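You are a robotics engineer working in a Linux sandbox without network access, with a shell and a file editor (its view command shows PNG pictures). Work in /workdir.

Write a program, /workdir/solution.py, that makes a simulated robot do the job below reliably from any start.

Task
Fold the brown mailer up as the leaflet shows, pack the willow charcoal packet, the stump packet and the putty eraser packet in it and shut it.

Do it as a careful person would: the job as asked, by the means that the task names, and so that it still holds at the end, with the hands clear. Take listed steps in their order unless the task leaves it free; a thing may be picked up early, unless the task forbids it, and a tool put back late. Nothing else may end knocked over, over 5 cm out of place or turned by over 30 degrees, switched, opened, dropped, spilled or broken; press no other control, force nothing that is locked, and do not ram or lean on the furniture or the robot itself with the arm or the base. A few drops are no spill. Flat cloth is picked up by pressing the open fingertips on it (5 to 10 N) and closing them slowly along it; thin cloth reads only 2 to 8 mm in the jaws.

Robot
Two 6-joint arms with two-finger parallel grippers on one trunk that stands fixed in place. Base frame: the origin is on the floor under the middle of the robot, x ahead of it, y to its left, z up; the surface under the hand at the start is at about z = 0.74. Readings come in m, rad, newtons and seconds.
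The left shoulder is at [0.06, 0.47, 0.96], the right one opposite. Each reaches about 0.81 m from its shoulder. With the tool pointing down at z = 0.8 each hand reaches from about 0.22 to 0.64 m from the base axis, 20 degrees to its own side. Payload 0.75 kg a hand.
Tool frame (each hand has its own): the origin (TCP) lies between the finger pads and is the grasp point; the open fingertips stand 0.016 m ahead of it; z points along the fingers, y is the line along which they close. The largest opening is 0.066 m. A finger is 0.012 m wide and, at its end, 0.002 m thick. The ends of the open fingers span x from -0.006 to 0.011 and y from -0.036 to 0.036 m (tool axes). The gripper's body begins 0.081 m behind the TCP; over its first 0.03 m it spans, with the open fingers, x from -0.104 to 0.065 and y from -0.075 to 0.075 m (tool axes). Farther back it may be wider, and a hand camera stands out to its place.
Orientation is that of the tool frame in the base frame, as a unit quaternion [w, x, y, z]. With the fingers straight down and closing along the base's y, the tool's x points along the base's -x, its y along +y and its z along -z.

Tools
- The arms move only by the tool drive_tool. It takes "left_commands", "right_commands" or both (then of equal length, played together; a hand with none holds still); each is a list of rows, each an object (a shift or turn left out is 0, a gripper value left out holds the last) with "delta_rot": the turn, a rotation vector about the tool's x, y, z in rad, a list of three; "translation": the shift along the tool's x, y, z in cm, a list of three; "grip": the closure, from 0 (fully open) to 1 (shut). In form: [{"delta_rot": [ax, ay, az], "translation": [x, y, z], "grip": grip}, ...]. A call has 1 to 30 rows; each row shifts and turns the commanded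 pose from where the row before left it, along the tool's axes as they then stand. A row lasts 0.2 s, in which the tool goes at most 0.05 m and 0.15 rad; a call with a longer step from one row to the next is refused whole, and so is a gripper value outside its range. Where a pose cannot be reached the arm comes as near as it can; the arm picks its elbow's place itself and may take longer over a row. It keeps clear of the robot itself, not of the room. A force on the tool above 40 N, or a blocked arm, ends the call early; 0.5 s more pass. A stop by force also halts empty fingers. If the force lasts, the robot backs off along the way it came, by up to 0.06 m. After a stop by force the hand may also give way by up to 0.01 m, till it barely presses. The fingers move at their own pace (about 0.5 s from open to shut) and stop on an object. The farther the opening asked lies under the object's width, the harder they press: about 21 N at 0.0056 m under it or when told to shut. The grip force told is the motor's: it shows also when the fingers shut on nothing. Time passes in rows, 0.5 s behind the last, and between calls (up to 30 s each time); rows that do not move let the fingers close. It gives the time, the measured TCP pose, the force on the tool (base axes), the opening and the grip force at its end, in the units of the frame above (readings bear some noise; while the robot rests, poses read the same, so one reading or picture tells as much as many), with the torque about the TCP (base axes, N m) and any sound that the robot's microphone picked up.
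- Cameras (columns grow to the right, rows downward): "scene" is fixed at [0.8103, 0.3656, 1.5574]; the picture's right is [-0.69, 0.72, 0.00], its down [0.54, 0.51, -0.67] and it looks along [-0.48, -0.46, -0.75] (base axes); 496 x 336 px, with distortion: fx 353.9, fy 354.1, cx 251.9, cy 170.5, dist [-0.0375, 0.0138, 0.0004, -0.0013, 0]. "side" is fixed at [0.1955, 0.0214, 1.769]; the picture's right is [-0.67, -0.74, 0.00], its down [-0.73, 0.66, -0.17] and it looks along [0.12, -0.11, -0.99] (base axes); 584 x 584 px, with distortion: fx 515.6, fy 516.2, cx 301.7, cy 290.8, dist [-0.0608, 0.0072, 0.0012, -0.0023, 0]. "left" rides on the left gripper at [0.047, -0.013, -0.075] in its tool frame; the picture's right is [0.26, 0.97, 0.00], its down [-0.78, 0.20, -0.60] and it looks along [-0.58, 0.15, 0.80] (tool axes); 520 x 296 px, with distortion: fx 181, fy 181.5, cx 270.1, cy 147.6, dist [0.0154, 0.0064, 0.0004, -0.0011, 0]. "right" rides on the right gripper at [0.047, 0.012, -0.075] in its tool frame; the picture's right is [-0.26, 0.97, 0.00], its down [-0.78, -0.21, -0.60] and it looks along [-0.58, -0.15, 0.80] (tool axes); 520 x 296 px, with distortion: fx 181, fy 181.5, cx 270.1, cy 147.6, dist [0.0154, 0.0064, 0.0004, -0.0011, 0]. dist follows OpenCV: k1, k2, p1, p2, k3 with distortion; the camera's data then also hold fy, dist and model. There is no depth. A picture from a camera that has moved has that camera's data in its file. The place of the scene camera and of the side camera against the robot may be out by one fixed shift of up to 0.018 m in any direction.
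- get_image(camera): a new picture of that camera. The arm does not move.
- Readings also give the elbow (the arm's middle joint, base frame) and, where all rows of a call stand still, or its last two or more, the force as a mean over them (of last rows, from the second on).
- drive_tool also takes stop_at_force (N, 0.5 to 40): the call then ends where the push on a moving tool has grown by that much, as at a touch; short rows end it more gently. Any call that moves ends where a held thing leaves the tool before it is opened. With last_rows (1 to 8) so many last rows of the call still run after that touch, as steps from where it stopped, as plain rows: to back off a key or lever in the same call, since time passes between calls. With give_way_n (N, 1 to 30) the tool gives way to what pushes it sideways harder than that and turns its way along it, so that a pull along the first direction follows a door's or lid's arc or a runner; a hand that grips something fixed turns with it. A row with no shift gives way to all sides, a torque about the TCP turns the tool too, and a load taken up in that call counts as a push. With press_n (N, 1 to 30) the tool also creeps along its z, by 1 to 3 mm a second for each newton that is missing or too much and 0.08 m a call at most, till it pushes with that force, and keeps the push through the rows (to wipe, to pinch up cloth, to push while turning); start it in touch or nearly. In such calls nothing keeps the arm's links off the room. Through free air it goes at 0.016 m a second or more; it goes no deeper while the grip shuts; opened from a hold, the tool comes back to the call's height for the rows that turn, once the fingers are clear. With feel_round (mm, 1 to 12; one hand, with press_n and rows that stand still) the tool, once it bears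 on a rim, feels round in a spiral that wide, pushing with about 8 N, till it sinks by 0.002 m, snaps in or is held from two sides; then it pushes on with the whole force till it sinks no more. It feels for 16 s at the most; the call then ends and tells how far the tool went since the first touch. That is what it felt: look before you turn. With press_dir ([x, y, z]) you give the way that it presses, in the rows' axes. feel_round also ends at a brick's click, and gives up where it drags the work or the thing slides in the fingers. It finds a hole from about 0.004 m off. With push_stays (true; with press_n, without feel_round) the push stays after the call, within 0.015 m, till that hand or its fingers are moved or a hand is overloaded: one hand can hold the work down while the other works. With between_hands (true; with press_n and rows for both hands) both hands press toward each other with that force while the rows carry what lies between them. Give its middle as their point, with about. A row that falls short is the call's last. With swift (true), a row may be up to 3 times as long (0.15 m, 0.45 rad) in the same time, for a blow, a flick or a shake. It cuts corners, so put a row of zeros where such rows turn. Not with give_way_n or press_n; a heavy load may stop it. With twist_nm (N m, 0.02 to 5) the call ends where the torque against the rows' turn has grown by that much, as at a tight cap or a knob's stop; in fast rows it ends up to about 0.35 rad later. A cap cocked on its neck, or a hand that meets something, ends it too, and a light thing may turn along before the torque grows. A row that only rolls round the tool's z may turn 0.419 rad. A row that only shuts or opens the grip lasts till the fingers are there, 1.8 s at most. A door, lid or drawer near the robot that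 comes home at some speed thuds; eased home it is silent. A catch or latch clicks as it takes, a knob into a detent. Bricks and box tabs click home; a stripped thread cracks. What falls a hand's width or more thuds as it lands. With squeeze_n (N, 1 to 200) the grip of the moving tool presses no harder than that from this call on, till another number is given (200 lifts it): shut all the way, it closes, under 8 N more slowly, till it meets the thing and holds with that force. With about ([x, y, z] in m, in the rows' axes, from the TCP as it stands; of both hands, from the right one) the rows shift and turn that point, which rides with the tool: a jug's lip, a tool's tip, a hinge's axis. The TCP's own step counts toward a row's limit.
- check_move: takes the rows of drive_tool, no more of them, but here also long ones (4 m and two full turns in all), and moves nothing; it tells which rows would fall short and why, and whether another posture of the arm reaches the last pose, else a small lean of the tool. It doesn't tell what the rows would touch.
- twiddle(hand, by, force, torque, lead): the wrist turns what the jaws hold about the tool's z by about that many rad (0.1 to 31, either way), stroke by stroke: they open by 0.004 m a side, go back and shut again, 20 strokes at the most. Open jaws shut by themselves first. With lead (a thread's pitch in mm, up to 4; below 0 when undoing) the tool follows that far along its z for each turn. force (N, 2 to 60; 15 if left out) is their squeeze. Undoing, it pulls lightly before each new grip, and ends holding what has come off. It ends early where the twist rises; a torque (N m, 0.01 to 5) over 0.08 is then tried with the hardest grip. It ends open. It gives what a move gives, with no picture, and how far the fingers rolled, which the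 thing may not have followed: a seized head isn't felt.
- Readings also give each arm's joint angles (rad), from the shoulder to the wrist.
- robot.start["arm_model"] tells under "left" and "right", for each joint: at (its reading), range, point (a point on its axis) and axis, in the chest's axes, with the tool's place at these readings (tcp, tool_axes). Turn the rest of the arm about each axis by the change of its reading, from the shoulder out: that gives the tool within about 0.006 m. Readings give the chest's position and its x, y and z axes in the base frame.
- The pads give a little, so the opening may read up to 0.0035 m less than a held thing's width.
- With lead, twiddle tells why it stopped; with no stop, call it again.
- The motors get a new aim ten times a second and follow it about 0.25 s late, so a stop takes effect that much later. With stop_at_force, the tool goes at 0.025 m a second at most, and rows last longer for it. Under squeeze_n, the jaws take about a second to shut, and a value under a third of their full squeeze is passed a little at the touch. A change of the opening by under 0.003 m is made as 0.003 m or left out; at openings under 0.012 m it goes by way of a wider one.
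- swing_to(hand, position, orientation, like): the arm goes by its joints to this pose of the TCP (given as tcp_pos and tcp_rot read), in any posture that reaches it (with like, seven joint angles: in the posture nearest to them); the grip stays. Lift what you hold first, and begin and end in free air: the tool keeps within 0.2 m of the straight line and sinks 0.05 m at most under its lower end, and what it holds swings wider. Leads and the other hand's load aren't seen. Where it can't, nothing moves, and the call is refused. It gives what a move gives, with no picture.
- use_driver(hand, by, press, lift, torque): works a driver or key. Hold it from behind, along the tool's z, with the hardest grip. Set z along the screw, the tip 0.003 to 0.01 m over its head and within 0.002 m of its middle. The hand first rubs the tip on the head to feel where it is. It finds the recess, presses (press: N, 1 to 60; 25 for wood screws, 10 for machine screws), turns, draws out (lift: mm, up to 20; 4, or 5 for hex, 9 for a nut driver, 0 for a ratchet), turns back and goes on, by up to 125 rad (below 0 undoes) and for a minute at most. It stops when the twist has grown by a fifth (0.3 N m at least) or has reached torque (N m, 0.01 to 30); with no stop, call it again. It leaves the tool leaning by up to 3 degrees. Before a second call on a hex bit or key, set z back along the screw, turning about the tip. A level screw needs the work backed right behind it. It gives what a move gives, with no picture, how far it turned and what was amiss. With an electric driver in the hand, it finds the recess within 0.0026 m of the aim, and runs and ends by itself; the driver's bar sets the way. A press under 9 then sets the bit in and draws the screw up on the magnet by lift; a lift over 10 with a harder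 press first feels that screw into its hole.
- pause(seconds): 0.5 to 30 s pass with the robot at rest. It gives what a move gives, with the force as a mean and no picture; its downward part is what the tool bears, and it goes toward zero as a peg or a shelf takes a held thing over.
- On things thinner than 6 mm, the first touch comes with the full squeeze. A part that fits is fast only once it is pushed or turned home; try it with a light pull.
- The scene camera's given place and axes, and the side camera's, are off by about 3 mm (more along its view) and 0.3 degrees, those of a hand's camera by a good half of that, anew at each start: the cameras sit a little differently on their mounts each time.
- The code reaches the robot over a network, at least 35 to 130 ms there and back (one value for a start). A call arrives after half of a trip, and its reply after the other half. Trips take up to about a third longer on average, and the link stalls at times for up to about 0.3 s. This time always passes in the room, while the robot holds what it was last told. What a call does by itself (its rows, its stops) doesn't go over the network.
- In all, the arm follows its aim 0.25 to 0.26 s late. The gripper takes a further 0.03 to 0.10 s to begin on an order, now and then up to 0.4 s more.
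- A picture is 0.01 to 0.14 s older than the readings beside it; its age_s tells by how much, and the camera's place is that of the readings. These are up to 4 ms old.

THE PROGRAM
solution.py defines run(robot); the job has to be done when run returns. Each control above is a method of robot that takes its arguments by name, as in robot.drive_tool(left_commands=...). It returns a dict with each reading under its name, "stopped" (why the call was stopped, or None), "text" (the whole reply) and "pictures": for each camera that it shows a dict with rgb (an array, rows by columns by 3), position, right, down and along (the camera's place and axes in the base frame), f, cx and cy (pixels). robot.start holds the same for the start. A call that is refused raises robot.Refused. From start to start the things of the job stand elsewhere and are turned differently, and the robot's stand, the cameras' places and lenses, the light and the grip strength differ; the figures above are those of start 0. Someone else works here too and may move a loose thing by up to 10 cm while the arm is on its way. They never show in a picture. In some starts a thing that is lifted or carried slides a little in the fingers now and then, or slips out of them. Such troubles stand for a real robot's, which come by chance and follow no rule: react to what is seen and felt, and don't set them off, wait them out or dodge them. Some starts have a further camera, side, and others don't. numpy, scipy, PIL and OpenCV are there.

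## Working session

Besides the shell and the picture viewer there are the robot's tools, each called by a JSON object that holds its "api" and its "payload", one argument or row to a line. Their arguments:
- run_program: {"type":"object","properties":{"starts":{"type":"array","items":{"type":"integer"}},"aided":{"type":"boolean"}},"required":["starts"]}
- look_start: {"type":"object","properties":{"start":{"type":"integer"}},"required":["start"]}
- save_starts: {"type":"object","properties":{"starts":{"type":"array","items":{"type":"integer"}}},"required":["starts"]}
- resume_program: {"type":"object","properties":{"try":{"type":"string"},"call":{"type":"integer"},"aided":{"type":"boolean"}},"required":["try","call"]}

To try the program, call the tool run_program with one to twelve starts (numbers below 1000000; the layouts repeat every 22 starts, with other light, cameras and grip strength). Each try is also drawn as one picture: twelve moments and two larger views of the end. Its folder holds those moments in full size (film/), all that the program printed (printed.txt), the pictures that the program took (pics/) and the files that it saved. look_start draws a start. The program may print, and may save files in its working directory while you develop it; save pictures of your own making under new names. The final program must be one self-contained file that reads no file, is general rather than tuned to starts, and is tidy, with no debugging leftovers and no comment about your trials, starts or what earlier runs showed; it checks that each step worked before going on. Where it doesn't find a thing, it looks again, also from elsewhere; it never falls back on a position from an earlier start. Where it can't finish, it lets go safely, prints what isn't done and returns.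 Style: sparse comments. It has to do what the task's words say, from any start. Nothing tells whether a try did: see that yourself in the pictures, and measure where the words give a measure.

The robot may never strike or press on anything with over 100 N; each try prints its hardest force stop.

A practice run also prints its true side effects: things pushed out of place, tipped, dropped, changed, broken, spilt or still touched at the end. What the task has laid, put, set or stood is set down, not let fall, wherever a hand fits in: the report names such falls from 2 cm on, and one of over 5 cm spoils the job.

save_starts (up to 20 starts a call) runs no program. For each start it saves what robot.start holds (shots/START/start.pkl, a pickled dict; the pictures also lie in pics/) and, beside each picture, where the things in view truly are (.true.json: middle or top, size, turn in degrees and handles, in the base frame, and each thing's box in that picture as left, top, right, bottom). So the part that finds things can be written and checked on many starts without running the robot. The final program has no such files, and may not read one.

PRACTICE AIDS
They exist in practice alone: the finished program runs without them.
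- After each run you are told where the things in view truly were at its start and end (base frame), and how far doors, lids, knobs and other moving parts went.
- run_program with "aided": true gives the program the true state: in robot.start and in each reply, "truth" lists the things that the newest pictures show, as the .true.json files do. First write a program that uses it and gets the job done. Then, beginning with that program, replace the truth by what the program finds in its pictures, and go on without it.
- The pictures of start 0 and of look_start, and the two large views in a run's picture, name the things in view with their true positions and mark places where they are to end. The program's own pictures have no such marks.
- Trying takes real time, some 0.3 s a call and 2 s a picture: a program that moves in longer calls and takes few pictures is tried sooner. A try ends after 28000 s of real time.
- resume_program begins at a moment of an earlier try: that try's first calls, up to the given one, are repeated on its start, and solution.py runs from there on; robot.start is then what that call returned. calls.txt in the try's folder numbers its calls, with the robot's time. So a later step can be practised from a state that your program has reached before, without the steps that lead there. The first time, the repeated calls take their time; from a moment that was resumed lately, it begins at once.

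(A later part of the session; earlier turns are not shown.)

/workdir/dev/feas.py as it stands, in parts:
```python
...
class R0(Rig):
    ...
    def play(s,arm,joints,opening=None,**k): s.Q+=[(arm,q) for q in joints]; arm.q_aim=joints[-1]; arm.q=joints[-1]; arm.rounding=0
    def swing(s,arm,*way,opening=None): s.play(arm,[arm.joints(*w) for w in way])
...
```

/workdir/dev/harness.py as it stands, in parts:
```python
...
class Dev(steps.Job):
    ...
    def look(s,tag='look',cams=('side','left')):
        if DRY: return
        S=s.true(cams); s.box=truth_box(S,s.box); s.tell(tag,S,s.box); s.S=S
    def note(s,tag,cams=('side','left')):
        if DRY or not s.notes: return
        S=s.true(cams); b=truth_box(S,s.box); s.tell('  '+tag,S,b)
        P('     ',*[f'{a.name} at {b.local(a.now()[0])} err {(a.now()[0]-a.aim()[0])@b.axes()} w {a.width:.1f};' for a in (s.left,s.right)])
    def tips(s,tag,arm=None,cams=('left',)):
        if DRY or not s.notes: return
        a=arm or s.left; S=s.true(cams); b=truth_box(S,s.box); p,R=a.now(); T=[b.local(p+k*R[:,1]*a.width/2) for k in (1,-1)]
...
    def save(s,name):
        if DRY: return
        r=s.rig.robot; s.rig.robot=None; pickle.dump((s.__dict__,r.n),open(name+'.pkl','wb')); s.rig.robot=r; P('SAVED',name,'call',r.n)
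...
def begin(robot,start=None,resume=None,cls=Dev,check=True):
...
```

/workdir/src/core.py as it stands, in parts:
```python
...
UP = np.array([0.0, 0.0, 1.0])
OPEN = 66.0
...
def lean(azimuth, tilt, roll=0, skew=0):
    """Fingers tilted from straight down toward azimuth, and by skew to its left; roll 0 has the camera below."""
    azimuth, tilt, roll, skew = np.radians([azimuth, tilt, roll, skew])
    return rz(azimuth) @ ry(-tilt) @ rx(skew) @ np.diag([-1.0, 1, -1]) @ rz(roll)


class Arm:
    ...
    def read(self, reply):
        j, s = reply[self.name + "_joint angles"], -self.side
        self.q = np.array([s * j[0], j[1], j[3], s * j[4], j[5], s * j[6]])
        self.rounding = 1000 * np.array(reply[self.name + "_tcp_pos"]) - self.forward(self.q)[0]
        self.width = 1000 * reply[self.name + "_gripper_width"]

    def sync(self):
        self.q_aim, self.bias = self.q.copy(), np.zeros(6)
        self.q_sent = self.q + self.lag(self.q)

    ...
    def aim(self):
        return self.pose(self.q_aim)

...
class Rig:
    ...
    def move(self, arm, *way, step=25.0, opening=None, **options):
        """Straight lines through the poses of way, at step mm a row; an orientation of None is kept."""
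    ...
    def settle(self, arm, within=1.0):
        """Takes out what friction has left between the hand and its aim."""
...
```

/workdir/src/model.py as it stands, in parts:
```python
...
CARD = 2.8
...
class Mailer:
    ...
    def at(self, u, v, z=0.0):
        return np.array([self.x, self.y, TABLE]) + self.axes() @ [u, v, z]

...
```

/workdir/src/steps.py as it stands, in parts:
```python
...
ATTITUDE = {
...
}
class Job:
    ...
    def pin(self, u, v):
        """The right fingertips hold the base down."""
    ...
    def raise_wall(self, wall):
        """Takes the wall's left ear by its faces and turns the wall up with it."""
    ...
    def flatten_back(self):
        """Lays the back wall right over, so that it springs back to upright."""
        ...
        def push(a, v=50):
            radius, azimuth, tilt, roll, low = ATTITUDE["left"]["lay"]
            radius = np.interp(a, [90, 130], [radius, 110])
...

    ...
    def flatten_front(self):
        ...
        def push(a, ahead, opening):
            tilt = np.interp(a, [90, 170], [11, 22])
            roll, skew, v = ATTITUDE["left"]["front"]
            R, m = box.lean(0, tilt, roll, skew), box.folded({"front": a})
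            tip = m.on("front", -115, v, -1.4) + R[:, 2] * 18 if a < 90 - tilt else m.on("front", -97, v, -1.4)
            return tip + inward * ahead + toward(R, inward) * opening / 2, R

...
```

```bash
cd /workdir; cat src/core.py src/model.py
```

```text
import numpy as np
from scipy.spatial.transform import Rotation

# Lengths are in mm, angles in degrees, except joint angles (rad).
TABLE = 740.0
UP = np.array([0.0, 0.0, 1.0])
OPEN = 66.0
FINGERTIP = np.array([4.0, 0.0, 16.0])
UPPER_ARM, ELBOW_SKEW, FOREARM, HAND = 305.85, 0.19595, 300.0, 199.7
FLANGE = np.array([[0.0, 0, 1], [0, 1, 0], [-1, 0, 0]])


class Trouble(Exception):
    pass


def turn(vector):
    return Rotation.from_rotvec(vector).as_matrix()


def turn_of(matrix):
    return Rotation.from_matrix(matrix).as_rotvec()


def rx(a):
    c, s = np.cos(a), np.sin(a)
    return np.array([[1, 0, 0], [0, c, -s], [0, s, c]])


def ry(a):
    c, s = np.cos(a), np.sin(a)
    return np.array([[c, 0, s], [0, 1, 0], [-s, 0, c]])


def rz(a):
    c, s = np.cos(a), np.sin(a)
    return np.array([[c, -s, 0], [s, c, 0], [0, 0, 1]])


def cos(degrees):
    return np.cos(np.radians(degrees))


def sin(degrees):
    return np.sin(np.radians(degrees))


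def wrap(degrees, period=360):
    return (degrees + period / 2) % period - period / 2


def lean(azimuth, tilt, roll=0, skew=0):
    """Fingers tilted from straight down toward azimuth, and by skew to its left; roll 0 has the camera below."""
    azimuth, tilt, roll, skew = np.radians([azimuth, tilt, roll, skew])
    return rz(azimuth) @ ry(-tilt) @ rx(skew) @ np.diag([-1.0, 1, -1]) @ rz(roll)


class Arm:
    """Kinematics of one arm, with its calibration and a feed-forward for joint friction and sag."""

    def __init__(self, name, reply):
        self.name = name
        self.side = 1 if name == "left" else -1
        self.shoulder = np.array([60.0, 470.0 * self.side, 960.0])
        self.offsets, self.shift = np.zeros(6), np.zeros(3)
        self.read(reply)
        self.opening = OPEN
        self.heading, self.pressing = np.zeros(6), False
        self.sync()

    def read(self, reply):
        j, s = reply[self.name + "_joint angles"], -self.side
        self.q = np.array([s * j[0], j[1], j[3], s * j[4], j[5], s * j[6]])
        self.rounding = 1000 * np.array(reply[self.name + "_tcp_pos"]) - self.forward(self.q)[0]
        self.width = 1000 * reply[self.name + "_gripper_width"]

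    def sync(self):
        self.q_aim, self.bias = self.q.copy(), np.zeros(6)
        self.q_sent = self.q + self.lag(self.q)

    def anchor(self):
        """After a move through free air: takes up what is left between the hand and its aim."""
        self.q_aim, self.bias = self.q.copy(), self.q_sent - self.q - self.lag(self.q)

    def forward(self, q):
        upper = rz(q[0]) @ ry(q[1])
        fore = upper @ ry(q[2] - np.pi / 2)
        wrist = self.shoulder + upper @ ry(ELBOW_SKEW)[:, 2] * UPPER_ARM + fore[:, 0] * FOREARM
        hand = fore @ rx(q[3]) @ ry(q[4]) @ rx(q[5])
        return wrist + hand[:, 0] * HAND, hand @ FLANGE

    def lag(self, q):
        elbow, wrist = UPPER_ARM * np.sin(q[1] + ELBOW_SKEW) / 1000, FOREARM * np.sin(q[1] + q[2]) / 1000
        rising = np.array([2, 0.5 - 31 * elbow, 11 - 52 * wrist, 4.5, 2.6, 1])
        falling = np.array([-2, -14.5 - 93 * elbow, 3 - 80 * wrist, -4.5, -7.3, -1])
        return (rising + falling + self.heading * (rising - falling)) / 2000

    def pose(self, q):
        """Where the point between the fingertips truly is at the joint readings q."""
        p, R = self.forward(q + self.offsets)
        return p + self.shift + R @ FINGERTIP, R

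    def now(self):
        p, R = self.pose(self.q)
        return p + self.rounding, R

    def aim(self):
        return self.pose(self.q_aim)

    def joints(self, p, R):
        w = p - self.shift - R @ FINGERTIP - R[:, 2] * HAND - self.shoulder
        d = np.linalg.norm(w)
        if not 150 < d < 599:
            raise Trouble(f"the {self.name} arm cannot reach {np.round(p)}")
        q0 = np.arctan2(w[1], w[0])
        q1 = np.arctan2(np.hypot(w[0], w[1]), w[2]) - ELBOW_SKEW
        q1 -= np.arccos((UPPER_ARM ** 2 + d * d - FOREARM ** 2) / (2 * UPPER_ARM * d))
        q2 = np.pi + ELBOW_SKEW - np.arccos((UPPER_ARM ** 2 + FOREARM ** 2 - d * d) / (2 * UPPER_ARM * FOREARM))
        M = (rz(q0) @ ry(q1 + q2 - np.pi / 2)).T @ R @ FLANGE.T
        q = np.array([q0, q1, q2, np.arctan2(M[1, 0], -M[2, 0]), np.arccos(np.clip(M[0, 0], -1, 1)),
                      np.arctan2(M[0, 1], M[0, 2])]) - self.offsets
        if max(abs(q[3]), abs(q[5])) > 3.04 or not 0.12 < q[4] < 2.18 or q[1] > 1.21:
            raise Trouble(f"the {self.name} arm cannot reach {np.round(p)} with its joints at {np.round(q, 2)}")
        return q

    def reaches(self, p, R):
        try:
            self.joints(p, R)
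            return True
        except Trouble:
            return False

    def row(self, q, opening):
        self.heading = np.clip(self.heading + (q - self.q_aim) / 0.001, -1, 1)
        if self.pressing:
            self.heading[1] = 1
        p0, R0 = self.forward(self.q_sent)
        self.q_aim, self.q_sent = q, q + self.lag(q) + self.bias
        p, R = self.forward(self.q_sent)
        row = {"translation": (R0.T @ (p - p0) / 10).tolist(), "delta_rot": turn_of(R0.T @ R).tolist()}
        if opening != self.opening:
            self.opening = opening
            row["grip"] = float(np.clip(1 - opening / OPEN, 0, 1))
        return row


class Rig:
    """Moves the arms along paths of (point between the fingertips, orientation)."""

    def __init__(self, robot):
        self.robot = robot
        self.left, self.right = Arm("left", robot.start), Arm("right", robot.start)

    def call(self, control, **arguments):
        reply = getattr(self.robot, control)(**arguments)
        self.left.read(reply)
        self.right.read(reply)
        return reply

    def play(self, arm, joints, opening=None, **options):
        opening = arm.opening if opening is None else opening
        for i in range(0, len(joints), 30):
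            rows = [arm.row(q, opening) for q in joints[i:i + 30]]
            reply = self.call("drive_tool", **{arm.name + "_commands": rows}, **options)
            (p, R), (p_aim, R_aim) = arm.now(), arm.aim()
            if reply["stopped"] or np.linalg.norm(p - p_aim) > 25 or np.linalg.norm(turn_of(R.T @ R_aim)) > 0.15:
                arm.sync()
                raise Trouble(f"the {arm.name} arm was held up: {reply['stopped']}")

    def move(self, arm, *way, step=25.0, opening=None, **options):
        """Straight lines through the poses of way, at step mm a row; an orientation of None is kept."""
        (p0, R0), joints = arm.aim(), []
        for p, R in way:
            R = R0 if R is None else R
            spin = turn_of(R0.T @ R)
            n = int(max(1, np.ceil(np.linalg.norm(p - p0) / step - 1e-3), np.ceil(np.linalg.norm(spin) / 0.11)))
            joints += [arm.joints(p0 + (p - p0) * k / n, R0 @ turn(spin * k / n)) for k in range(1, n + 1)]
            p0, R0 = p, R
        if np.abs(np.diff([arm.q_aim] + joints, axis=0)).max() > 0.7:
            raise Trouble(f"the {arm.name} wrist would have to flip")
        self.play(arm, joints, opening, **options)

    def swing(self, arm, *way, opening=None):
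        """Through the poses of way by the joints, for free air."""
        q0, joints = arm.q_aim, []
        for p, R in way:
            q = arm.joints(p, R)
            poses = [arm.forward(q0 + (q - q0) * t) for t in np.linspace(0, 1, 21)]
            pace = max(max(np.linalg.norm(b[0] - a[0]) / 36, np.linalg.norm(turn_of(a[1].T @ b[1])) / 0.125)
                       for a, b in zip(poses, poses[1:]))
            n = int(max(np.ceil(20 * pace), np.ceil(np.abs(q - q0).max() / 0.25), 1))
            joints += [q0 + (q - q0) * k / n for k in range(1, n + 1)]
            q0 = q
        self.play(arm, joints, opening)

    def jaws(self, arm, opening, squeeze=200, rows=3):
        self.play(arm, [arm.q_aim] * rows, opening, squeeze_n=squeeze)

    def settle(self, arm, within=1.0):
        """Takes out what friction has left between the hand and its aim."""
        p_aim = arm.aim()[0]
        for _ in range(3):
            p, R = arm.now()
            if np.linalg.norm(p - p_aim) < within:
                break
            arm.anchor()
            self.play(arm, [arm.joints(p_aim - arm.rounding, R)] * 2)
from core import *

# The blank, flat: u runs from the front wall to the lid, v to the left. Each panel has its
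# parent, a point on its crease, the way in which it leaves that crease, and its outline.
CARD = 2.8


def both_halves(half):
    return half + [(u, -v) for u, v in half[::-1]]


PANELS = {
    "base": (None, (0, 0), (1, 0), both_halves([(-51.5, 88.3), (51.5, 88.3)])),
    "front": ("base", (-51.5, 0), (-1, 0), both_halves([(-115, 85), (-51.5, 85)])),
    "back": ("base", (51.5, 0), (1, 0), both_halves([(51.5, 85), (114.5, 85)])),
    "lid": ("back", (114.5, 0), (1, 0), both_halves([(114.5, 77.1), (214.3, 77.1)])),
    "tuck": ("lid", (214.3, 0), (1, 0), both_halves([(214.3, 72.3), (252, 72.3), (262, 69.6), (269, 62.3), (272, 52)])),
}
EAR = [(55, 85), (55, 133), (96, 133), (110.5, 110), (111, 85)]
for _name, _s in (("left", 1), ("right", -1)):
    for _panel, _parent, _v, _outline in (
            ("front ear", "front", 85, [(-u, v) for u, v in EAR]),
            ("back ear", "back", 85, EAR),
            ("wing", "lid", 77.1, [(118, 77.1), (118, 82), (125, 98), (137, 113), (150, 125), (162, 131.7),
                                   (187.7, 131.7), (207.5, 77.1)]),
            ("outer", "base", 88.3, [(-53, 88.3), (-53, 151.25), (53, 151.25), (53, 88.3)]),
            ("top", _name + " outer", 151.25, [(-51, 151.25), (-51, 158.1), (51, 158.1), (51, 151.25)]),
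            ("inner", _name + " top", 158.1, [(-49, 158.1), (-46.5, 220), (46.5, 220), (49, 158.1)])):
        PANELS[f"{_name} {_panel}"] = (_parent, (0, _s * _v), (0, _s), [(u, _s * v) for u, v in _outline])


class Mailer:
    """Where the blank's base lies and how far each crease is folded."""

    def __init__(self, x, y, yaw, angles=None):
        self.x, self.y, self.yaw = x, y, yaw
        self.angles = dict.fromkeys(PANELS, 0.0) if angles is None else dict(angles)

    def folded(self, angles):
        return Mailer(self.x, self.y, self.yaw, {**self.angles, **angles})

    def axes(self):
        return rz(np.radians(self.yaw))

    def at(self, u, v, z=0.0):
        return np.array([self.x, self.y, TABLE]) + self.axes() @ [u, v, z]

    def local(self, p):
        return (p - self.at(0, 0)) @ self.axes()

    def lean(self, azimuth, tilt, roll=0, skew=0, side=1):
        return self.axes() @ lean(side * azimuth, tilt, side * roll, side * skew)

    def frames(self):
        """For each panel (R, t): its point (u, v) of the flat blank, h over its middle plane, is at R (u, v, h) + t."""
        frames = {"base": (self.axes(), self.at(0, 0, CARD / 2))}
        for name, (parent, pivot, out, _) in PANELS.items():
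            if parent:
                R, t = frames[parent]
                fold = ry(-np.radians(self.angles[name]) * out[0]) if out[0] else rx(np.radians(self.angles[name]) * out[1])
                pivot = np.array([*pivot, 0.0])
                frames[name] = (R @ fold, t + R @ (pivot - fold @ pivot))
        return frames

    def on(self, panel, u, v, h=0.0):
        R, t = self.frames()[panel]
        return R @ [u, v, h] + t


def spring_back(fold):
    """The angle at which a crease stays after a fold."""
    return max(0.0, 0.535 * (fold - 10.5))
```

```bash
cd /workdir; cat src/steps.py dev/harness.py dev/dry.py solution.py
```

```text
from core import *
from model import *


def toward(R, way):
    """The unit vector along the jaws' line that points most nearly along way."""
    return R[:, 1] * np.sign(R[:, 1] @ way)


# How each hand is held for a step: azimuth, tilt, roll and skew, as for the left side of the blank.
ATTITUDE = {
    "left": {"front ear": (-84, 54, 0), "back ear": (-68, 54, 0), "side": (-90, 42, -90), "roll": (90, 3, -15), "hold": (40, 180), "front": (-90, -28, 40), "lay": (182, -85, 65, -30, 45)},
    "right": {"front ear": (-84, 54, 0), "back ear": (-68, 54, 0), "side": (-90, 42, -90), "roll": (-90, 32, 12), "hold": (42, 0), "pin": (62, 39, -90)},
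}


class Job:
    def __init__(self, rig):
        self.rig, self.left, self.right = rig, rig.left, rig.right
        self.box = None

    def expect(self, angles):
        self.box = self.box.folded(angles)

    def park(self, arm):
        self.rig.swing(arm, (np.array([260.0, 600.0 * arm.side, 960.0]), lean(30 * arm.side, 10)))

    def rise(self, arm, height=120, back=0, opening=None):
        p, R = arm.aim()
        p = p - R[:, 2] * back
        self.rig.move(arm, (p, R), (np.r_[p[:2], max(p[2], TABLE + height)], R), opening=opening)

    def drag(self, goal, depth=12):
        arm, box = self.left, self.box
        R = box.lean(0, 0)
        self.rig.swing(arm, (box.at(0, 0, 90), R), opening=OPEN)
        self.rig.move(arm, (box.at(0, 0, 12), R))
        self.rig.settle(arm)
        self.rig.move(arm, (box.at(0, 0, CARD - depth), R), step=3)
        way = []
        for t in np.linspace(0, 1, 9)[1:]:
            shift = min(1, 1.4 * t)
            m = Mailer(box.x + shift * (goal.x - box.x), box.y + shift * (goal.y - box.y), box.yaw + t * (goal.yaw - box.yaw))
            way.append((m.at(0, 0, CARD - depth), m.lean(0, 0)))
        self.rig.move(arm, *way, step=8)
        self.box = Mailer(goal.x, goal.y, goal.yaw, box.angles)
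        self.rig.move(arm, (self.box.at(0, 0, 12), None), step=5)
        self.rise(arm)

    def pinch_ear(self, wall, depth=6, tilt=3.6):
        """Starts the fold of a left ear that lies flat: one fingertip at its edge, the other on top by its crease."""
        arm, rig, box = self.left, self.rig, self.box
        u, inward = 76 if wall == "back" else -76, -box.axes()[:, 1]
        R = box.lean(-90, tilt, -90)
        p = box.at(u, 137.5) + toward(R, inward) * OPEN / 2
        rig.swing(arm, (p + UP * 70, R), opening=OPEN)
        arm.pressing = True
        rig.move(arm, (p + UP * 25, R), (p + UP * 8, R), step=9)
        arm.anchor()
        rig.move(arm, (p - UP * 0.2, R), step=3)
        self.tips("down")
        rig.jaws(arm, 50, rows=1)
        self.tips("50")
        rig.move(arm, (p - UP * depth, R), step=3)
        rig.jaws(arm, 0, squeeze=7, rows=1)
        self.tips("squeezed")
        width, tip = arm.width, arm.now()[0] + toward(R, inward) * arm.width / 2
        tip[2] = TABLE + CARD - depth

        def turned(a, lift=0):
            R = box.lean(-90, -a, -90)
            return tip + (48 - width) * (UP * sin(a) + inward * (1 - cos(a))) + UP * lift - toward(R, inward) * width / 2, R

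        rig.move(arm, *[turned(a) for a in (-2, 0, 2, *range(5, 46, 5))])
        self.tips("45")
        arm.pressing = False
        rig.jaws(arm, 60, rows=1)
        rig.move(arm, turned(38, 16), turned(15, 45), turned(0, 90), step=15)
        self.expect({f"left {wall} ear": 17})

    def pin(self, u, v):
        """The right fingertips hold the base down."""
        arm, box = self.right, self.box
        azimuth, least, roll = ATTITUDE["right"]["pin"]
        for tilt in range(least, 57, 3):
            R = box.lean(azimuth, tilt, roll)
            if arm.reaches(box.at(u, v, -8), R):
                break
        self.rig.swing(arm, (box.at(u, v, 70) - R[:, 2] * 110, R), opening=0)
        arm.pressing = True
        self.rig.move(arm, (box.at(u, v, 30) - R[:, 2] * 50, R), (box.at(u, v, 20), R), (box.at(u, v, 11), R), step=15)
        arm.anchor()
        self.rig.move(arm, (box.at(u, v, -3), R), step=3)
        arm.pressing = False

    def unpin(self):
        p, R = self.right.aim()
        self.rig.move(self.right, (p + UP * 14, R), step=5)
        self.rig.move(self.right, (p + UP * 14 - R[:, 2] * 50, R), (p + UP * 70 - R[:, 2] * 110, R))

    def raise_wall(self, wall):
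        """Takes the wall's left ear by its faces and turns the wall up with it."""
        arm, rig, box = self.left, self.rig, self.box
        ear, (u, skew, top) = f"left {wall} ear", (80, 30, 80) if wall == "back" else (-78, 0, 45)

        def grasp(a):
            R, t = box.folded({wall: a, ear: 45}).frames()[ear]
            return R @ [u, 85 + 24, 0] + t, R @ lean(-90 - skew, 90, -90)

        p, R = grasp(0)
        aside = box.axes() @ [0, 35, 0]
        rig.swing(arm, (p + aside + UP * 90, R), opening=36)
        rig.move(arm, (p + aside + UP * 2, R))
        rig.settle(arm)
        rig.move(arm, (p + UP, R), step=8)
        rig.jaws(arm, 0, rows=1)
        self.note("ear held")
        rig.move(arm, *[grasp(a) for a in np.linspace(0, top, 13)[1:]], step=15)
        self.note("wall up")
        rig.move(arm, *[grasp(a) for a in np.linspace(top, spring_back(top) + 3, 7)[1:]], step=15)
        rig.jaws(arm, 36, rows=1)
        self.rise(arm, back=70)
        self.expect({wall: spring_back(top)})

    def flatten_back(self):
        """Lays the back wall right over, so that it springs back to upright."""
        arm, rig, box = self.left, self.rig, self.box

        def push(a, v=50):
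            radius, azimuth, tilt, roll, low = ATTITUDE["left"]["lay"]
            radius = np.interp(a, [90, 130], [radius, 110])
            return box.folded({"back": a, "lid": 0, "tuck": 0}).on("lid", 51.5 + radius, v, -4), box.lean(azimuth, np.interp(a, [50, 130], [tilt, low]), roll)

        start = box.angles["back"] - 12
        rig.swing(arm, push(start + 20, 150), opening=0)
        rig.move(arm, push(start, 120), push(start), *[push(a) for a in np.linspace(start, 120, 16)], step=15)
        self.note("120")
        self.unpin()
        rig.move(arm, *[push(a) for a in range(125, 176, 5)], step=12)
        self.note("flat")
        rig.move(arm, *[push(a) for a in range(170, 69, -5)], push(70, 170), step=15)
        self.expect({"back": 85})

    def flatten_front(self):
        arm, rig, box = self.left, self.rig, self.box
        inward = box.axes()[:, 0]

        def push(a, ahead, opening):
            tilt = np.interp(a, [90, 170], [11, 22])
            roll, skew, v = ATTITUDE["left"]["front"]
            R, m = box.lean(0, tilt, roll, skew), box.folded({"front": a})
            tip = m.on("front", -115, v, -1.4) + R[:, 2] * 18 if a < 90 - tilt else m.on("front", -97, v, -1.4)
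            return tip + inward * ahead + toward(R, inward) * opening / 2, R

        start = box.angles["front"]
        p, R = push(start, -9, OPEN)
        p[2] = max(p[2], TABLE + 8)
        rig.swing(arm, (p + UP * 130 + box.axes() @ [0, 150, 0], R), (p + UP * 90, R), opening=OPEN)
        rig.move(arm, (p, R))
        rig.settle(arm)
        rig.move(arm, *[push(a, 3, OPEN) for a in np.linspace(start, 80, 13)], step=6)
        rig.move(arm, push(80, 3, 20), step=8, opening=20)
        rig.move(arm, *[push(a, 3, 20) for a in range(85, 121, 5)], step=6)
        self.unpin()
        rig.move(arm, *[push(a, np.interp(a, [120, 150], [3, 0]), 20) for a in range(125, 181, 5)], step=6)
        self.note("flat")
        rig.move(arm, *[push(a, 0, 20) for a in range(170, 89, -8)], push(85, -10, 20), step=8)
        self.rise(arm)
        self.expect({"front": 85})

    def sweep_ear(self, arm, wall):
        rig, box, s = self.rig, self.box, arm.side
        panel, u = f"{arm.name} {wall} ear", 83 if wall == "back" else -83
        R = box.lean(*ATTITUDE[arm.name][wall + " ear"], side=s)

        def push(a, radius=34):
            return box.folded({panel: a}).on(panel, u, s * (85 + radius), -4), R

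        p = push(-25)[0]
        away = box.axes() @ [0, s * 70, 45]
        rig.swing(arm, (p + away + box.axes() @ [0, s * 30, 40], R), opening=0)
        rig.move(arm, (p + away, R), (p, R))
        rig.move(arm, *[push(a) for a in range(-15, 151, 11)], step=8)
        self.note("ear")
        rig.move(arm, *[push(a) for a in range(140, 49, -15)], step=10)
        p = push(50)[0]
        rig.move(arm, (p + away, R), (p + away + box.axes() @ [0, s * 30, 40], R))
        self.expect({panel: 73})

    def raise_side(self, arm):
        rig, box, s = self.rig, self.box, arm.side
        inward, R = box.axes() @ [0, -s, 0], box.lean(*ATTITUDE[arm.name]["side"], side=s)

        def hook(a, ahead=2.0):
            m = box.folded({arm.name + " outer": a})
            slope = a + box.angles[arm.name + " top"] + box.angles[arm.name + " inner"]
            tip = m.on(arm.name + " inner", 0, s * 220, -1.4) + R[:, 2] * 22
            if slope > 48:
                tip = m.on(arm.name + " inner", 0, s * 198, -1.4)
            p = tip + inward * ahead + toward(R, inward) * 22
            return p + UP * max(0, TABLE + 1.5 - tip[2]), R

        p = hook(0, -24)[0]
        rig.swing(arm, (p + UP * 110, R), opening=44)
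        rig.move(arm, (p, R))
        rig.settle(arm)
        rig.move(arm, *[hook(a) for a in np.linspace(0, 96, 25)], step=10)
        self.note("side up")
        rig.move(arm, *[hook(a) for a in range(88, 39, -8)], step=15)
        self.rise(arm, back=50)
        self.expect({arm.name + " outer": 42})

    def roll_side(self, arm):
        """One finger pushes the inner wall over and down, the other comes down outside, and the jaws close."""
        rig, box, s = self.rig, self.box, arm.side
        inward = box.axes() @ [0, -s, 0]
        roll, skew, u = ATTITUDE[arm.name]["roll"]

        def inner(p, tilt, opening=48):
            R = box.lean(-90, tilt, roll, skew, side=s)
            return p - toward(R, inward) * opening / 2, R

        def behind(a):
            return box.folded({arm.name + " outer": a}).on(arm.name + " inner", u, s * 200, -8)

        start = box.angles[arm.name + " outer"]
        p, R = inner(behind(start) - inward * 30, 14)
        rig.swing(arm, (p + UP * 70, R), opening=48)
        rig.move(arm, (p, R), *[inner(behind(a), 14) for a in np.linspace(start, 84, 8)], step=10)
        over = [inner(box.at(u, s * (85 + 31 * cos(a)), 65 + 37 * sin(a)), np.interp(a, [100, 180], [14, 8])) for a in range(100, 181, 10)]
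        rig.move(arm, *over, step=6)
        self.note("over")
        rig.move(arm, inner(box.at(u, s * 54, 48), 4), step=6)
        rig.move(arm, inner(box.at(u, s * 55, 44), 4, 37), step=3, opening=37)
        rig.move(arm, inner(box.at(u, s * 56, 17), 0, 37), step=6)
        self.note("down")
        rig.move(arm, inner(box.at(u, s * 80, 17), 0, 10), step=2.5, opening=0, squeeze_n=20)
        rig.jaws(arm, 0, squeeze=20, rows=3)
        self.expect({arm.name + " outer": 90, arm.name + " top": 90, arm.name + " inner": 90,
                     arm.name + " front ear": 90, arm.name + " back ear": 90, "front": 88, "back": 88})
        self.note("shut")
        rig.jaws(arm, 30)
        self.rise(arm, back=70)

    def hold(self, arm):
        """Takes the front wall by its faces."""
        rig, box = self.rig, self.box
        tilt, roll = ATTITUDE[arm.name]["hold"]
        R = box.lean(-90, tilt, roll, side=arm.side)
        p = box.at(-52.5, 42 * arm.side, 46)
        rig.swing(arm, (p - R[:, 2] * 60 + UP * 50, R), opening=36)
        rig.move(arm, (p - R[:, 2] * 40, R), (p, R), step=15)
        rig.settle(arm)
        rig.jaws(arm, 0, rows=4)
        self.expect({"front": 90})

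    def let_go(self, arm):
        self.rig.jaws(arm, 36)
        p, R = arm.aim()
        self.rig.move(arm, (p - R[:, 2] * 40, R), (p - R[:, 2] * 60 + UP * 50, R))

    def shift(self, arm, x, y, yaw):
        """Slides the box, which the arm holds, over the table."""
        box, (p, R) = self.box, arm.aim()
        grip, way = box.local(p), []
        for t in np.linspace(0, 1, 5)[1:]:
            self.box = Mailer(box.x + t * (x - box.x), box.y + t * (y - box.y), box.yaw + t * (yaw - box.yaw), box.angles)
            way.append((self.box.at(*grip), self.box.axes() @ box.axes().T @ R))
        self.rig.move(arm, *way, step=10)
"dev rig: logging, checkpoints, truth-based look, offline dry run with clearances"
import sys,os,pickle,inspect; sys.path[:0]=['/workdir/src','/workdir/dev']
from core import *
from model import *
import steps
np.set_printoptions(precision=1,suppress=True,linewidth=220)
CAL={6:{'left':([0.04,0.42,-0.7,0.18,-3.28,-2.7],[-15.09,1.08,-0.98]),'right':([1.44,0.3,-0.1,-4.99,1.08,-0.71],[2.44,4.93,0.41])},
 3:{'left':([0.05,-0.01,0.19,1.28,3.12,0.12],[9.11,-3.2,-0.99]),'right':([0.42,0.11,0.13,-0.85,1.24,3.24],[6.71,-0.31,1.72])}}
_log=[None]
def P(*a):
    if _log[0] is None: _log[0]=open('log.txt','w')
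    print(*a,file=_log[0],flush=True)
def short(n):
    n=n.replace('brown mailer ','').replace('lid wing','wing').replace('tuck flap','tuck').replace('wall top','top').replace(' wall','')
    return n
PIVOT={'front':(-51.5,0),'back':(51.5,0),'lid':(114.5,0),'tuck':(214.3,0)}
for n,s in (('left',1),('right',-1)):
    PIVOT.update({n+' front ear':(-83.7,s*85),n+' back ear':(83.7,s*85),n+' wing':(162.85,s*77.1),n+' outer':(0,s*88.3),n+' top':(0,s*151.25),n+' inner':(0,s*158.1)})
class Spy:
    "counts and logs the calls"
    def __init__(s,robot,n=0,check=True): s.r=robot; s.n=n; s.start=robot.start; s.Refused=robot.Refused; s.check=check; s.t=0; s.truth={}; s.last=None
    def __getattr__(s,name):
        if name.startswith('__'): raise AttributeError(name)
        def f(**k):
            if name=='drive_tool' and s.check:
                c=s.r.check_move(**{a:b for a,b in k.items() if a.endswith('commands')}); s.n+=1
                if c['text']!='every row is in reach': P('  CHECK',s.n,c['text'][:300])
            o=getattr(s.r,name)(**k); s.n+=1
            if name!='get_image':
                s.t=o.get('t',s.t); s.last=o
                t=[l for l in o['text'].split('\n') if l and not l.startswith(('left','right','chest','t:','stops so'))]
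                if t or o['stopped']: P('  call',s.n,str(t or o['stopped'])[:250])
            else: s.truth={short(t['name']):t for t in o.get('truth',[])}
            return o
        return f
def truth_box(S,old):
    m=S.get('brown mailer'); ang={k:t['now'] for k,t in S.items() if k in PANELS and 'now' in t}
    A=dict(old.angles) if old else dict.fromkeys(PANELS,0.0); A.update(ang); M=Mailer(0,0,0,A); F=M.frames()
    a=[];x=[]
    if m: a.append([0,0]); x.append(m['centre'][:2])
    for k in ang:
        p=PANELS[k][0]; ok=True
        while p!='base': ok&=p in ang; p=PANELS[p][0]
        if ok: a.append((F[k][0]@[*PIVOT[k],0]+F[k][1])[:2]); x.append(S[k]['pivot'][:2])
    if len(a)<3: return Mailer(old.x,old.y,old.yaw,A)
    a=np.array(a)@[1,1j]; x=1000*np.array(x)@[1,1j]; yaw=np.angle(((x-x.mean())*(a-a.mean()).conj()).sum()); c=x.mean()-np.exp(1j*yaw)*a.mean()
    return Mailer(c.real,c.imag,np.degrees(yaw),A)
def show(b): return '(%.1f %.1f %.1f) '%(b.x,b.y,b.yaw)+' '.join('%s=%.0f'%(k.replace('left ','L').replace('right ','R').replace(' ',''),a) for k,a in b.angles.items() if abs(a)>0.7)
class Dev(steps.Job):
    notes=True
    def true(s,cams):
        S={}
        for c in cams: s.rig.robot.get_image(camera=c); S.update(s.rig.robot.truth)
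        return S
    def tell(s,tag,S,b):
        m=S.get('brown mailer',{}); o=s.rig.robot.last or {}
        P(tag,'#%d t%.0f'%(s.rig.robot.n,s.rig.robot.t),show(b),'z',m.get('centre',[0,0,0])[2],'tilt',m.get('tilt'))
    def look(s,tag='look',cams=('side','left')):
        if DRY: return
        S=s.true(cams); s.box=truth_box(S,s.box); s.tell(tag,S,s.box); s.S=S
    def note(s,tag,cams=('side','left')):
        if DRY or not s.notes: return
        S=s.true(cams); b=truth_box(S,s.box); s.tell('  '+tag,S,b)
        P('     ',*[f'{a.name} at {b.local(a.now()[0])} err {(a.now()[0]-a.aim()[0])@b.axes()} w {a.width:.1f};' for a in (s.left,s.right)])
    def tips(s,tag,arm=None,cams=('left',)):
        if DRY or not s.notes: return
        a=arm or s.left; S=s.true(cams); b=truth_box(S,s.box); p,R=a.now(); T=[b.local(p+k*R[:,1]*a.width/2) for k in (1,-1)]
        P('   ',tag,'#%d'%s.rig.robot.n,show(b),'tips',*T,'w %.1f'%a.width,'err',(p-a.aim()[0])@b.axes(),'F',s.rig.robot.last[a.name+'_contact_force'],s.rig.robot.last[a.name+'_grip_force'])
    def save(s,name):
        if DRY: return
        r=s.rig.robot; s.rig.robot=None; pickle.dump((s.__dict__,r.n),open(name+'.pkl','wb')); s.rig.robot=r; P('SAVED',name,'call',r.n)
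DRY=False
def begin(robot,start=None,resume=None,cls=Dev,check=True):
    if resume:
        d,n=pickle.load(open('/workdir/runs/'+resume+'.pkl','rb')); J=cls.__new__(cls); J.__dict__.update(d); J.rig.robot=Spy(robot,n,check); J.left.pressing=J.right.pressing=False
        if DRY: robot.adopt(J)
        return J
    J=cls(Rig(Spy(robot,0,check)))
    if start in CAL:
        for a in (J.left,J.right): a.offsets=np.radians(CAL[start][a.name][0]); a.shift=np.array(CAL[start][a.name][1])
    if DRY: robot.adopt(J); J.box=truth_box({short(t['name']):t for t in robot.start['truth']},None)
    return J
"kinematic dry run with clearances: python3 dev/dry.py START [script] [-v]"
import sys,os,pickle,runpy,inspect; sys.path[:0]=['/workdir/src','/workdir/dev']
import harness; harness.DRY=True
from harness import *
from truth import truth
from scipy.spatial import cKDTree as KD
def boxpts(x,y,z,st=7):
    g=[np.linspace(a,b,max(2,int(abs(b-a)/st)+1)) for a,b in (x,y,z)]; G=np.stack(np.meshgrid(*g,indexing='ij'),-1)
    m=np.zeros(G.shape[:3],bool); m[[0,-1]]=m[:,[0,-1]]=m[:,:,[0,-1]]=True; return G[m]
def body(side):
    B={'rail':boxpts((-35,25),(-75,75),(-97,-130)),'motor':boxpts((-32,32),(-36,36),(-130,-230),10),'lump':boxpts((-110,-55),(-25,25),(-100,-165)),'cam':boxpts((30,65),(-13*side-18,-13*side+18),(-88,-118))}
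    return np.vstack(list(B.values()))-[4,0,0],sum([[k]*len(v) for k,v in B.items()],[])
BODY={'left':body(1),'right':body(-1)}
def fingers(w):
    o=[]
    for b in np.r_[0:97:4]:
        x0,x1=-3-0.275*b,11+0.26*b; y0,y1=w/2+0.07*b,w/2+np.interp(b,[0,50,75,97],[2,22,26,30])
        o+=[(x-4,s*y,-b) for x in np.linspace(x0,x1,5) for y in (y0,y1) for s in (1,-1)]
    return np.array(o)
def panel_pts(name):
    import cv2
    O=np.array(PANELS[name][3],np.float32); lo,hi=O.min(0),O.max(0)
    G=[(u,v) for u in np.arange(lo[0],hi[0],4) for v in np.arange(lo[1],hi[1],4) if cv2.pointPolygonTest(O,(float(u),float(v)),False)>=0]
    for a,b in zip(O,np.roll(O,-1,0)): G+=list(np.linspace(a,b,int(np.linalg.norm(b-a)/3)+2))
    return np.c_[np.array(G),np.zeros(len(G))]
PP={n:panel_pts(n) for n in PANELS}
def links(a,q):
    up=rz(q[0])@ry(q[1]); e=a.shoulder+up@ry(ELBOW_SKEW)[:,2]*UPPER_ARM; w=e+(up@ry(q[2]-np.pi/2))[:,0]*FOREARM
    return np.vstack([np.linspace(a.shoulder,e,15),np.linspace(e,w,20)])
class Fake:
    class Refused(Exception): pass
    def __init__(s,i):
        s.start=pickle.load(open(f'/workdir/shots/{i}/start.pkl','rb')); T=truth(i); s.start['truth']=list(T.values()); s.t=0; s.rep={}; s.key=None; s.order=[]; s.fast=False
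        K=[T[k] for k in T if 'packet' in k]; c=1000*np.mean([p['centre'] for p in K],0); s.board=(c,rz(np.radians(K[0]['yaw'])))
    def adopt(s,J): s.J=J; s.A={a.name:a for a in (J.left,J.right)}; s.q={h:a.q.copy() for h,a in s.A.items()}; s.w={h:a.opening for h,a in s.A.items()}; s.queue={h:[] for h in s.A}; s.spy()
    def spy(s):
        row=Arm.row
        if hasattr(row,'orig'): row=row.orig
        def f(a,q,opening): s.queue[a.name].append((q,opening)); return row(a,q,opening)
        f.orig=row; Arm.row=f
    def out(s):
        o={'text':'','stopped':None,'t':s.t,'truth':s.start['truth'],'pictures':s.start['pictures']}
        for h,a in s.A.items():
            q=s.q[h]; g=-a.side; o[h+'_joint angles']=[g*q[0],q[1],0,q[2],g*q[3],q[4],g*q[5]]; o[h+'_tcp_pos']=a.forward(q)[0]/1000; o[h+'_gripper_width']=max(s.w[h],3)/1000
        return o
    def check_move(s,**k): return {'text':'every row is in reach'}
    def pause(s,seconds): return s.out()
    def get_image(s,camera): return s.out()
    def cloud(s,h):
        p,R=s.A[h].pose(s.q[h]); return BODY[h][0]@R.T+p,fingers(s.w[h])@R.T+p,links(s.A[h],s.q[h])
    def put(s,k,v,info=''):
        r=s.rep.setdefault(s.key,{})
        if k not in r or v<r[k][0]: r[k]=(v,info)
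    def drive_tool(s,**k):
        st=[(f.function,f.lineno) for f in inspect.stack(0) if f.filename.endswith('steps.py')]
        top=[f.lineno for f in inspect.stack(0) if f.function=='run'][:1]
        s.key=(top[0] if top else 0,'/'.join(f for f,_ in st[::-1]),st[-1][1] if '-v' in sys.argv and st else 0)
        F=s.J.box.frames() if s.J.box else {}; names=[n for n in F for _ in PP[n]]; tree=KD(np.vstack([PP[n]@F[n][0].T+F[n][1] for n in F])) if F else None
        for h in s.A:
            for r in k.get(h+'_commands',[]):
                assert np.linalg.norm(r['translation'])<=5 and np.linalg.norm(r['delta_rot'])<=0.15,('long row',s.key,r)
            o='left' if h=='right' else 'right'; ob,of,ol=s.cloud(o); t1,t2=KD(np.vstack([ob,of])),KD(ol)
            for q,w in s.queue[h]:
                s.q[h]=q.copy(); s.w[h]=w; s.t+=0.2; b,f,l=s.cloud(h); bf=np.vstack([b,f]); N=BODY[h][1]; at=s.J.box.local(s.A[h].pose(q)[0]).round() if F else ''
                s.put('hand',min(t1.query(bf[::2])[0].min(),t2.query(bf[::3])[0].min()-40,t1.query(l)[0].min()-40,t2.query(l)[0].min()-80),at)
                s.put('table',b[:,2].min()-TABLE,N[b[:,2].argmin()])
                d=lambda X:np.hypot(np.maximum(X[:,0]-177,0),np.maximum(X[:,2]-833,0)).min()
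                s.put('platform',min(d(bf),d(l[15:])-35),at)
                c,M=s.board; X=(bf-c)@M; s.put('board',np.linalg.norm(np.maximum(abs(X)-[70,130,8],0)*[1,1,1],axis=1).min(),at)
                s.put('leaflet',(648+0.68*np.maximum(0,bf[:,2]-TABLE-28)-bf[:,0]).min(),at)
                s.put('q4',np.degrees(q[4])); s.put('-q4',125-np.degrees(q[4])); s.put('roll',175-np.degrees(max(abs(q[3]),abs(q[5]))))
                s.put('near',np.linalg.norm(l[-1]-s.A[h].shoulder)-180); s.put('far',(599-np.linalg.norm(l[-1]-s.A[h].shoulder))*2)
                if tree:
                    dd,ii=tree.query(b,distance_upper_bound=15)
                    for j in np.argsort(dd)[:40]:
                        if dd[j]<15: s.put(f'{N[j]}>{names[ii[j]]}',dd[j]*1.6,at)
                    dd,ii=tree.query(f,distance_upper_bound=3)
                    for j in np.nonzero(dd<3)[0]: s.put('f>'+names[ii[j]],0)
            s.queue[h]=[]
        s.t+=0.7
        return s.out()
    def report(s,lim=20):
        for k,r in s.rep.items():
            t=[f'{n} {v:.0f} {i}' for n,(v,i) in r.items() if v<lim and not n.startswith('f>')]; f=[n[2:] for n in r if n.startswith('f>')]
            if t or f: print(k[0],k[1],k[2] or '','|','; '.join(t),'| touches',','.join(f))
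        print('time %.0f'%s.t)
if __name__=='__main__':
    os.makedirs('/tmp/dry',exist_ok=True); os.chdir('/tmp/dry'); F=Fake(int(sys.argv[1])); a=[x for x in sys.argv[2:] if x[0]!='-']
    try: runpy.run_path(a[0] if a else '/workdir/solution.py')['run'](F)
    finally: F.report()
import sys; sys.path.insert(0,'/workdir/dev')
from harness import *
def run(robot):
    J=begin(robot,resume='032_start6/c'); L,R=J.left,J.right
    J.pin(0,-62); J.look()
    J.flatten_back(); J.look(); J.save('d')
    J.pin(0,-70); J.look()
    J.flatten_front(); J.look(); J.save('e')
```

```bash
cd /workdir; cat dev/search.py dev/feas.py | head -80; python3 - <<'E'
import re
s=open('src/steps.py').read()
a=s.index('    def pin(self, u, v):'); b=s.index('    def raise_wall(')
s=s[:a]+'''    def pin(self):
        """The open right fingertips hold the blank down by its right flap."""
        arm, box = self.right, self.box
        R, p = box.lean(*ATTITUDE["right"]["pin"]), box.at(0, -188, CARD)
        self.rig.swing(arm, (p + UP * 70 - R[:, 2] * 60, R), opening=OPEN)
        self.rig.move(arm, (p + UP * 25, R), (p + UP * 8, R), step=15)
        self.rig.settle(arm)
        self.rig.move(arm, (p + UP * 2, R), step=3)
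        self.rig.play(arm, [arm.q_aim] * 8, press_n=10, press_dir=(-UP @ R).tolist(), push_stays=True)

    def unpin(self):
        arm = self.right
        p, R = arm.aim()
        self.rig.move(arm, (p + UP * 25, R), step=5)
        self.note("unpinned")
        self.rig.move(arm, (p + UP * 70 - R[:, 2] * 60, R))
        arm.sync()

'''+s[b:]
s=s.replace('"pin": (62, 39, -90)','"pin": (90, 35, 0)')
s=s.replace('''        self.note("120")
        self.unpin()
''','''        self.note("120")
''').replace('''        self.unpin()
        rig.move(arm, *[push(a, np.interp''','''        self.note("120")
        rig.move(arm, *[push(a, np.interp''')
open('src/steps.py','w').write(s)
E
cat > solution.py <<'E'
import sys; sys.path.insert(0,'/workdir/dev')
from harness import *
def run(robot):
    J=begin(robot,resume='032_start6/c'); L,R=J.left,J.right
    J.pin(); J.look(cams=('side','right')); J.tips('pin',R,())
    J.flatten_back(); J.look(cams=('side','right','scene')); J.save('d')
    J.flatten_front(); J.look(cams=('side','right','scene')); J.save('e')
    J.unpin(); J.note('end')
E
python3 dev/dry.py 6
```

```text
"search hand attitudes for an op: kinematic margins over stations, then clearances"
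import sys,pickle,itertools; sys.path[:0]=['/workdir/src','/workdir/dev']
from feas import *
import dry,steps
from dry import BODY,PP,KD,fingers
def margins(op,x,y,yaw,ang):
    J=Dev(R0()); J.box=Mailer(x,y,yaw).folded(ang); J.unpin=lambda:None; b=J.box
    try: op(J)
    except Trouble as e: return None
    Q=np.array([q for a,q in J.rig.Q]); d=np.degrees
    return (d(Q[:,4].min())-8,174-d(abs(Q[:,[3,5]]).max()),3*d(1.21-Q[:,1].max()),124-d(Q[:,4].max())),J.rig.Q,b
def clear(Q,b,skip):
    F=b.frames(); N=[n for n in F if n not in skip for _ in PP[n]]; T=KD(np.vstack([PP[n]@F[n][0].T+F[n][1] for n in F if n not in skip])); best=(99,'')
    for a,q in Q[::2]:
        p,R=a.pose(q); X=BODY[a.name][0][::2]@R.T+p; d,i=T.query(X,distance_upper_bound=40); j=d.argmin()
        if d[j]<best[0]: best=(d[j],BODY[a.name][1][::2][j]+'>'+N[i[j]])
        if X[:,2].min()-TABLE<best[0]: best=(X[:,2].min()-TABLE,'table')
        pl=np.hypot(np.maximum(X[:,0]-177,0),np.maximum(X[:,2]-833,0)).min()
        if pl<best[0]: best=(pl,'platform')
    return best
def search(arm,key,op,cands,stations,ang,skip=(),top=6):
    out=[]
    for c in cands:
        steps.ATTITUDE[arm][key]=c; M=[]
        for s in stations:
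            m=margins(op,*s,ang)
            if m is None: break
            M.append(m)
        else:
            k=np.min([m[0] for m in M],0); cl=clear(M[0][1],M[0][2],skip) if k.min()>4 else (0,''); out.append((min(k.min(),cl[0]),c,k,cl))
    out.sort(key=lambda t:-t[0]); print(arm,key,len(out))
    for o in out[:top]: print('   %.0f'%o[0],o[1],o[2].round(),'%.0f'%o[3][0],o[3][1])
    if out: steps.ATTITUDE[arm][key]=out[0][1]
pr=lambda *a:list(itertools.product(*a))

def cloud(a,q,w=10):
    p,R=a.pose(q); return np.vstack([BODY[a.name][0][::2]@R.T+p,fingers(w)[::3]@R.T+p])
def apart(QA,QB):
    "least distance between two hands' pose lists"
    T=KD(np.vstack([cloud(a,q) for a,q in QA])); return min(T.query(cloud(a,q,40),distance_upper_bound=60)[0].min() for a,q in QB)
"reach feasibility of single ops over stations"
import sys,pickle; sys.path[:0]=['/workdir/src','/workdir/dev']
import harness; harness.DRY=True
from harness import *
st=pickle.load(open('/workdir/shots/6/start.pkl','rb'))
class R0(Rig):
    def __init__(s): s.left,s.right=Arm('left',st),Arm('right',st); s.Q=[]
    def play(s,arm,joints,opening=None,**k): s.Q+=[(arm,q) for q in joints]; arm.q_aim=joints[-1]; arm.q=joints[-1]; arm.rounding=0
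    def swing(s,arm,*way,opening=None): s.play(arm,[arm.joints(*w) for w in way])
def test(op,x,y,yaw,ang):
    J=Dev(R0()); J.box=Mailer(x,y,yaw).folded(ang); J.unpin=lambda:None
    try: op(J)
    except Trouble as e: return '   --   '
    Q=np.array([q for a,q in J.rig.Q]); d=np.degrees
    return '%2d,%2d,%2d'%(min(99,d(Q[:,4].min())),min(99,174-d(abs(Q[:,[3,5]]).max())),min(99,d(1.21-Q[:,1].max())))
def table(name,op,ang,xs=(375,),ys=(120,160,200,225,250,280),yaws=(-30,-20,-10,0,10,20)):
    for x in xs:
        print(name,'x',x,'(q4 min, roll margin, q1 margin); cols yaw',yaws)
        for y in ys: print('  ',y,'  '.join(test(op,x,y,w,ang) for w in yaws))
UPW={'front':85,'back':85,'left inner':19,'right inner':19}
if __name__=='__main__':
    table('roll L',lambda J:J.roll_side(J.left),{**UPW,'left outer':42})
    table('ears L',lambda J:(J.sweep_ear(J.left,'front'),J.sweep_ear(J.left,'back')),UPW)
    table('raise L',lambda J:J.raise_side(J.left),UPW)
    table('ears R',lambda J:(J.sweep_ear(J.right,'front'),J.sweep_ear(J.right,'back')),UPW)
    table('raise R',lambda J:J.raise_side(J.right),UPW)
    table('roll R',lambda J:J.roll_side(J.right),{**UPW,'right outer':42},ys=(60,100,120,140,160,180))
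    table('pin',lambda J:J.pin(6,-72),UPW)
    table('back',lambda J:(J.pinch_up('left wing',177,131.7,-90,14),J.raise_back(),J.flatten_back()),{})
    table('front',lambda J:(J.pinch_up('front',-115,25,90),J.flatten_front()),{})
    table('pinch R',lambda J:J.pinch_up('right inner',25,-220,90),{})
    table('pinch L',lambda J:J.pinch_up('left inner',25,220,-90),{})
5 pin  | q4 20  | touches right inner
6 flatten_back  | leaflet -4 [224. 120.  61.]; cam>left wing 6 [224.  50.  61.] | touches tuck
7 flatten_front  | rail>left wing 19 [ 3. 40.  7.]; rail>left front ear 19 [ 3. 40.  7.] | touches front,base
time 61
```

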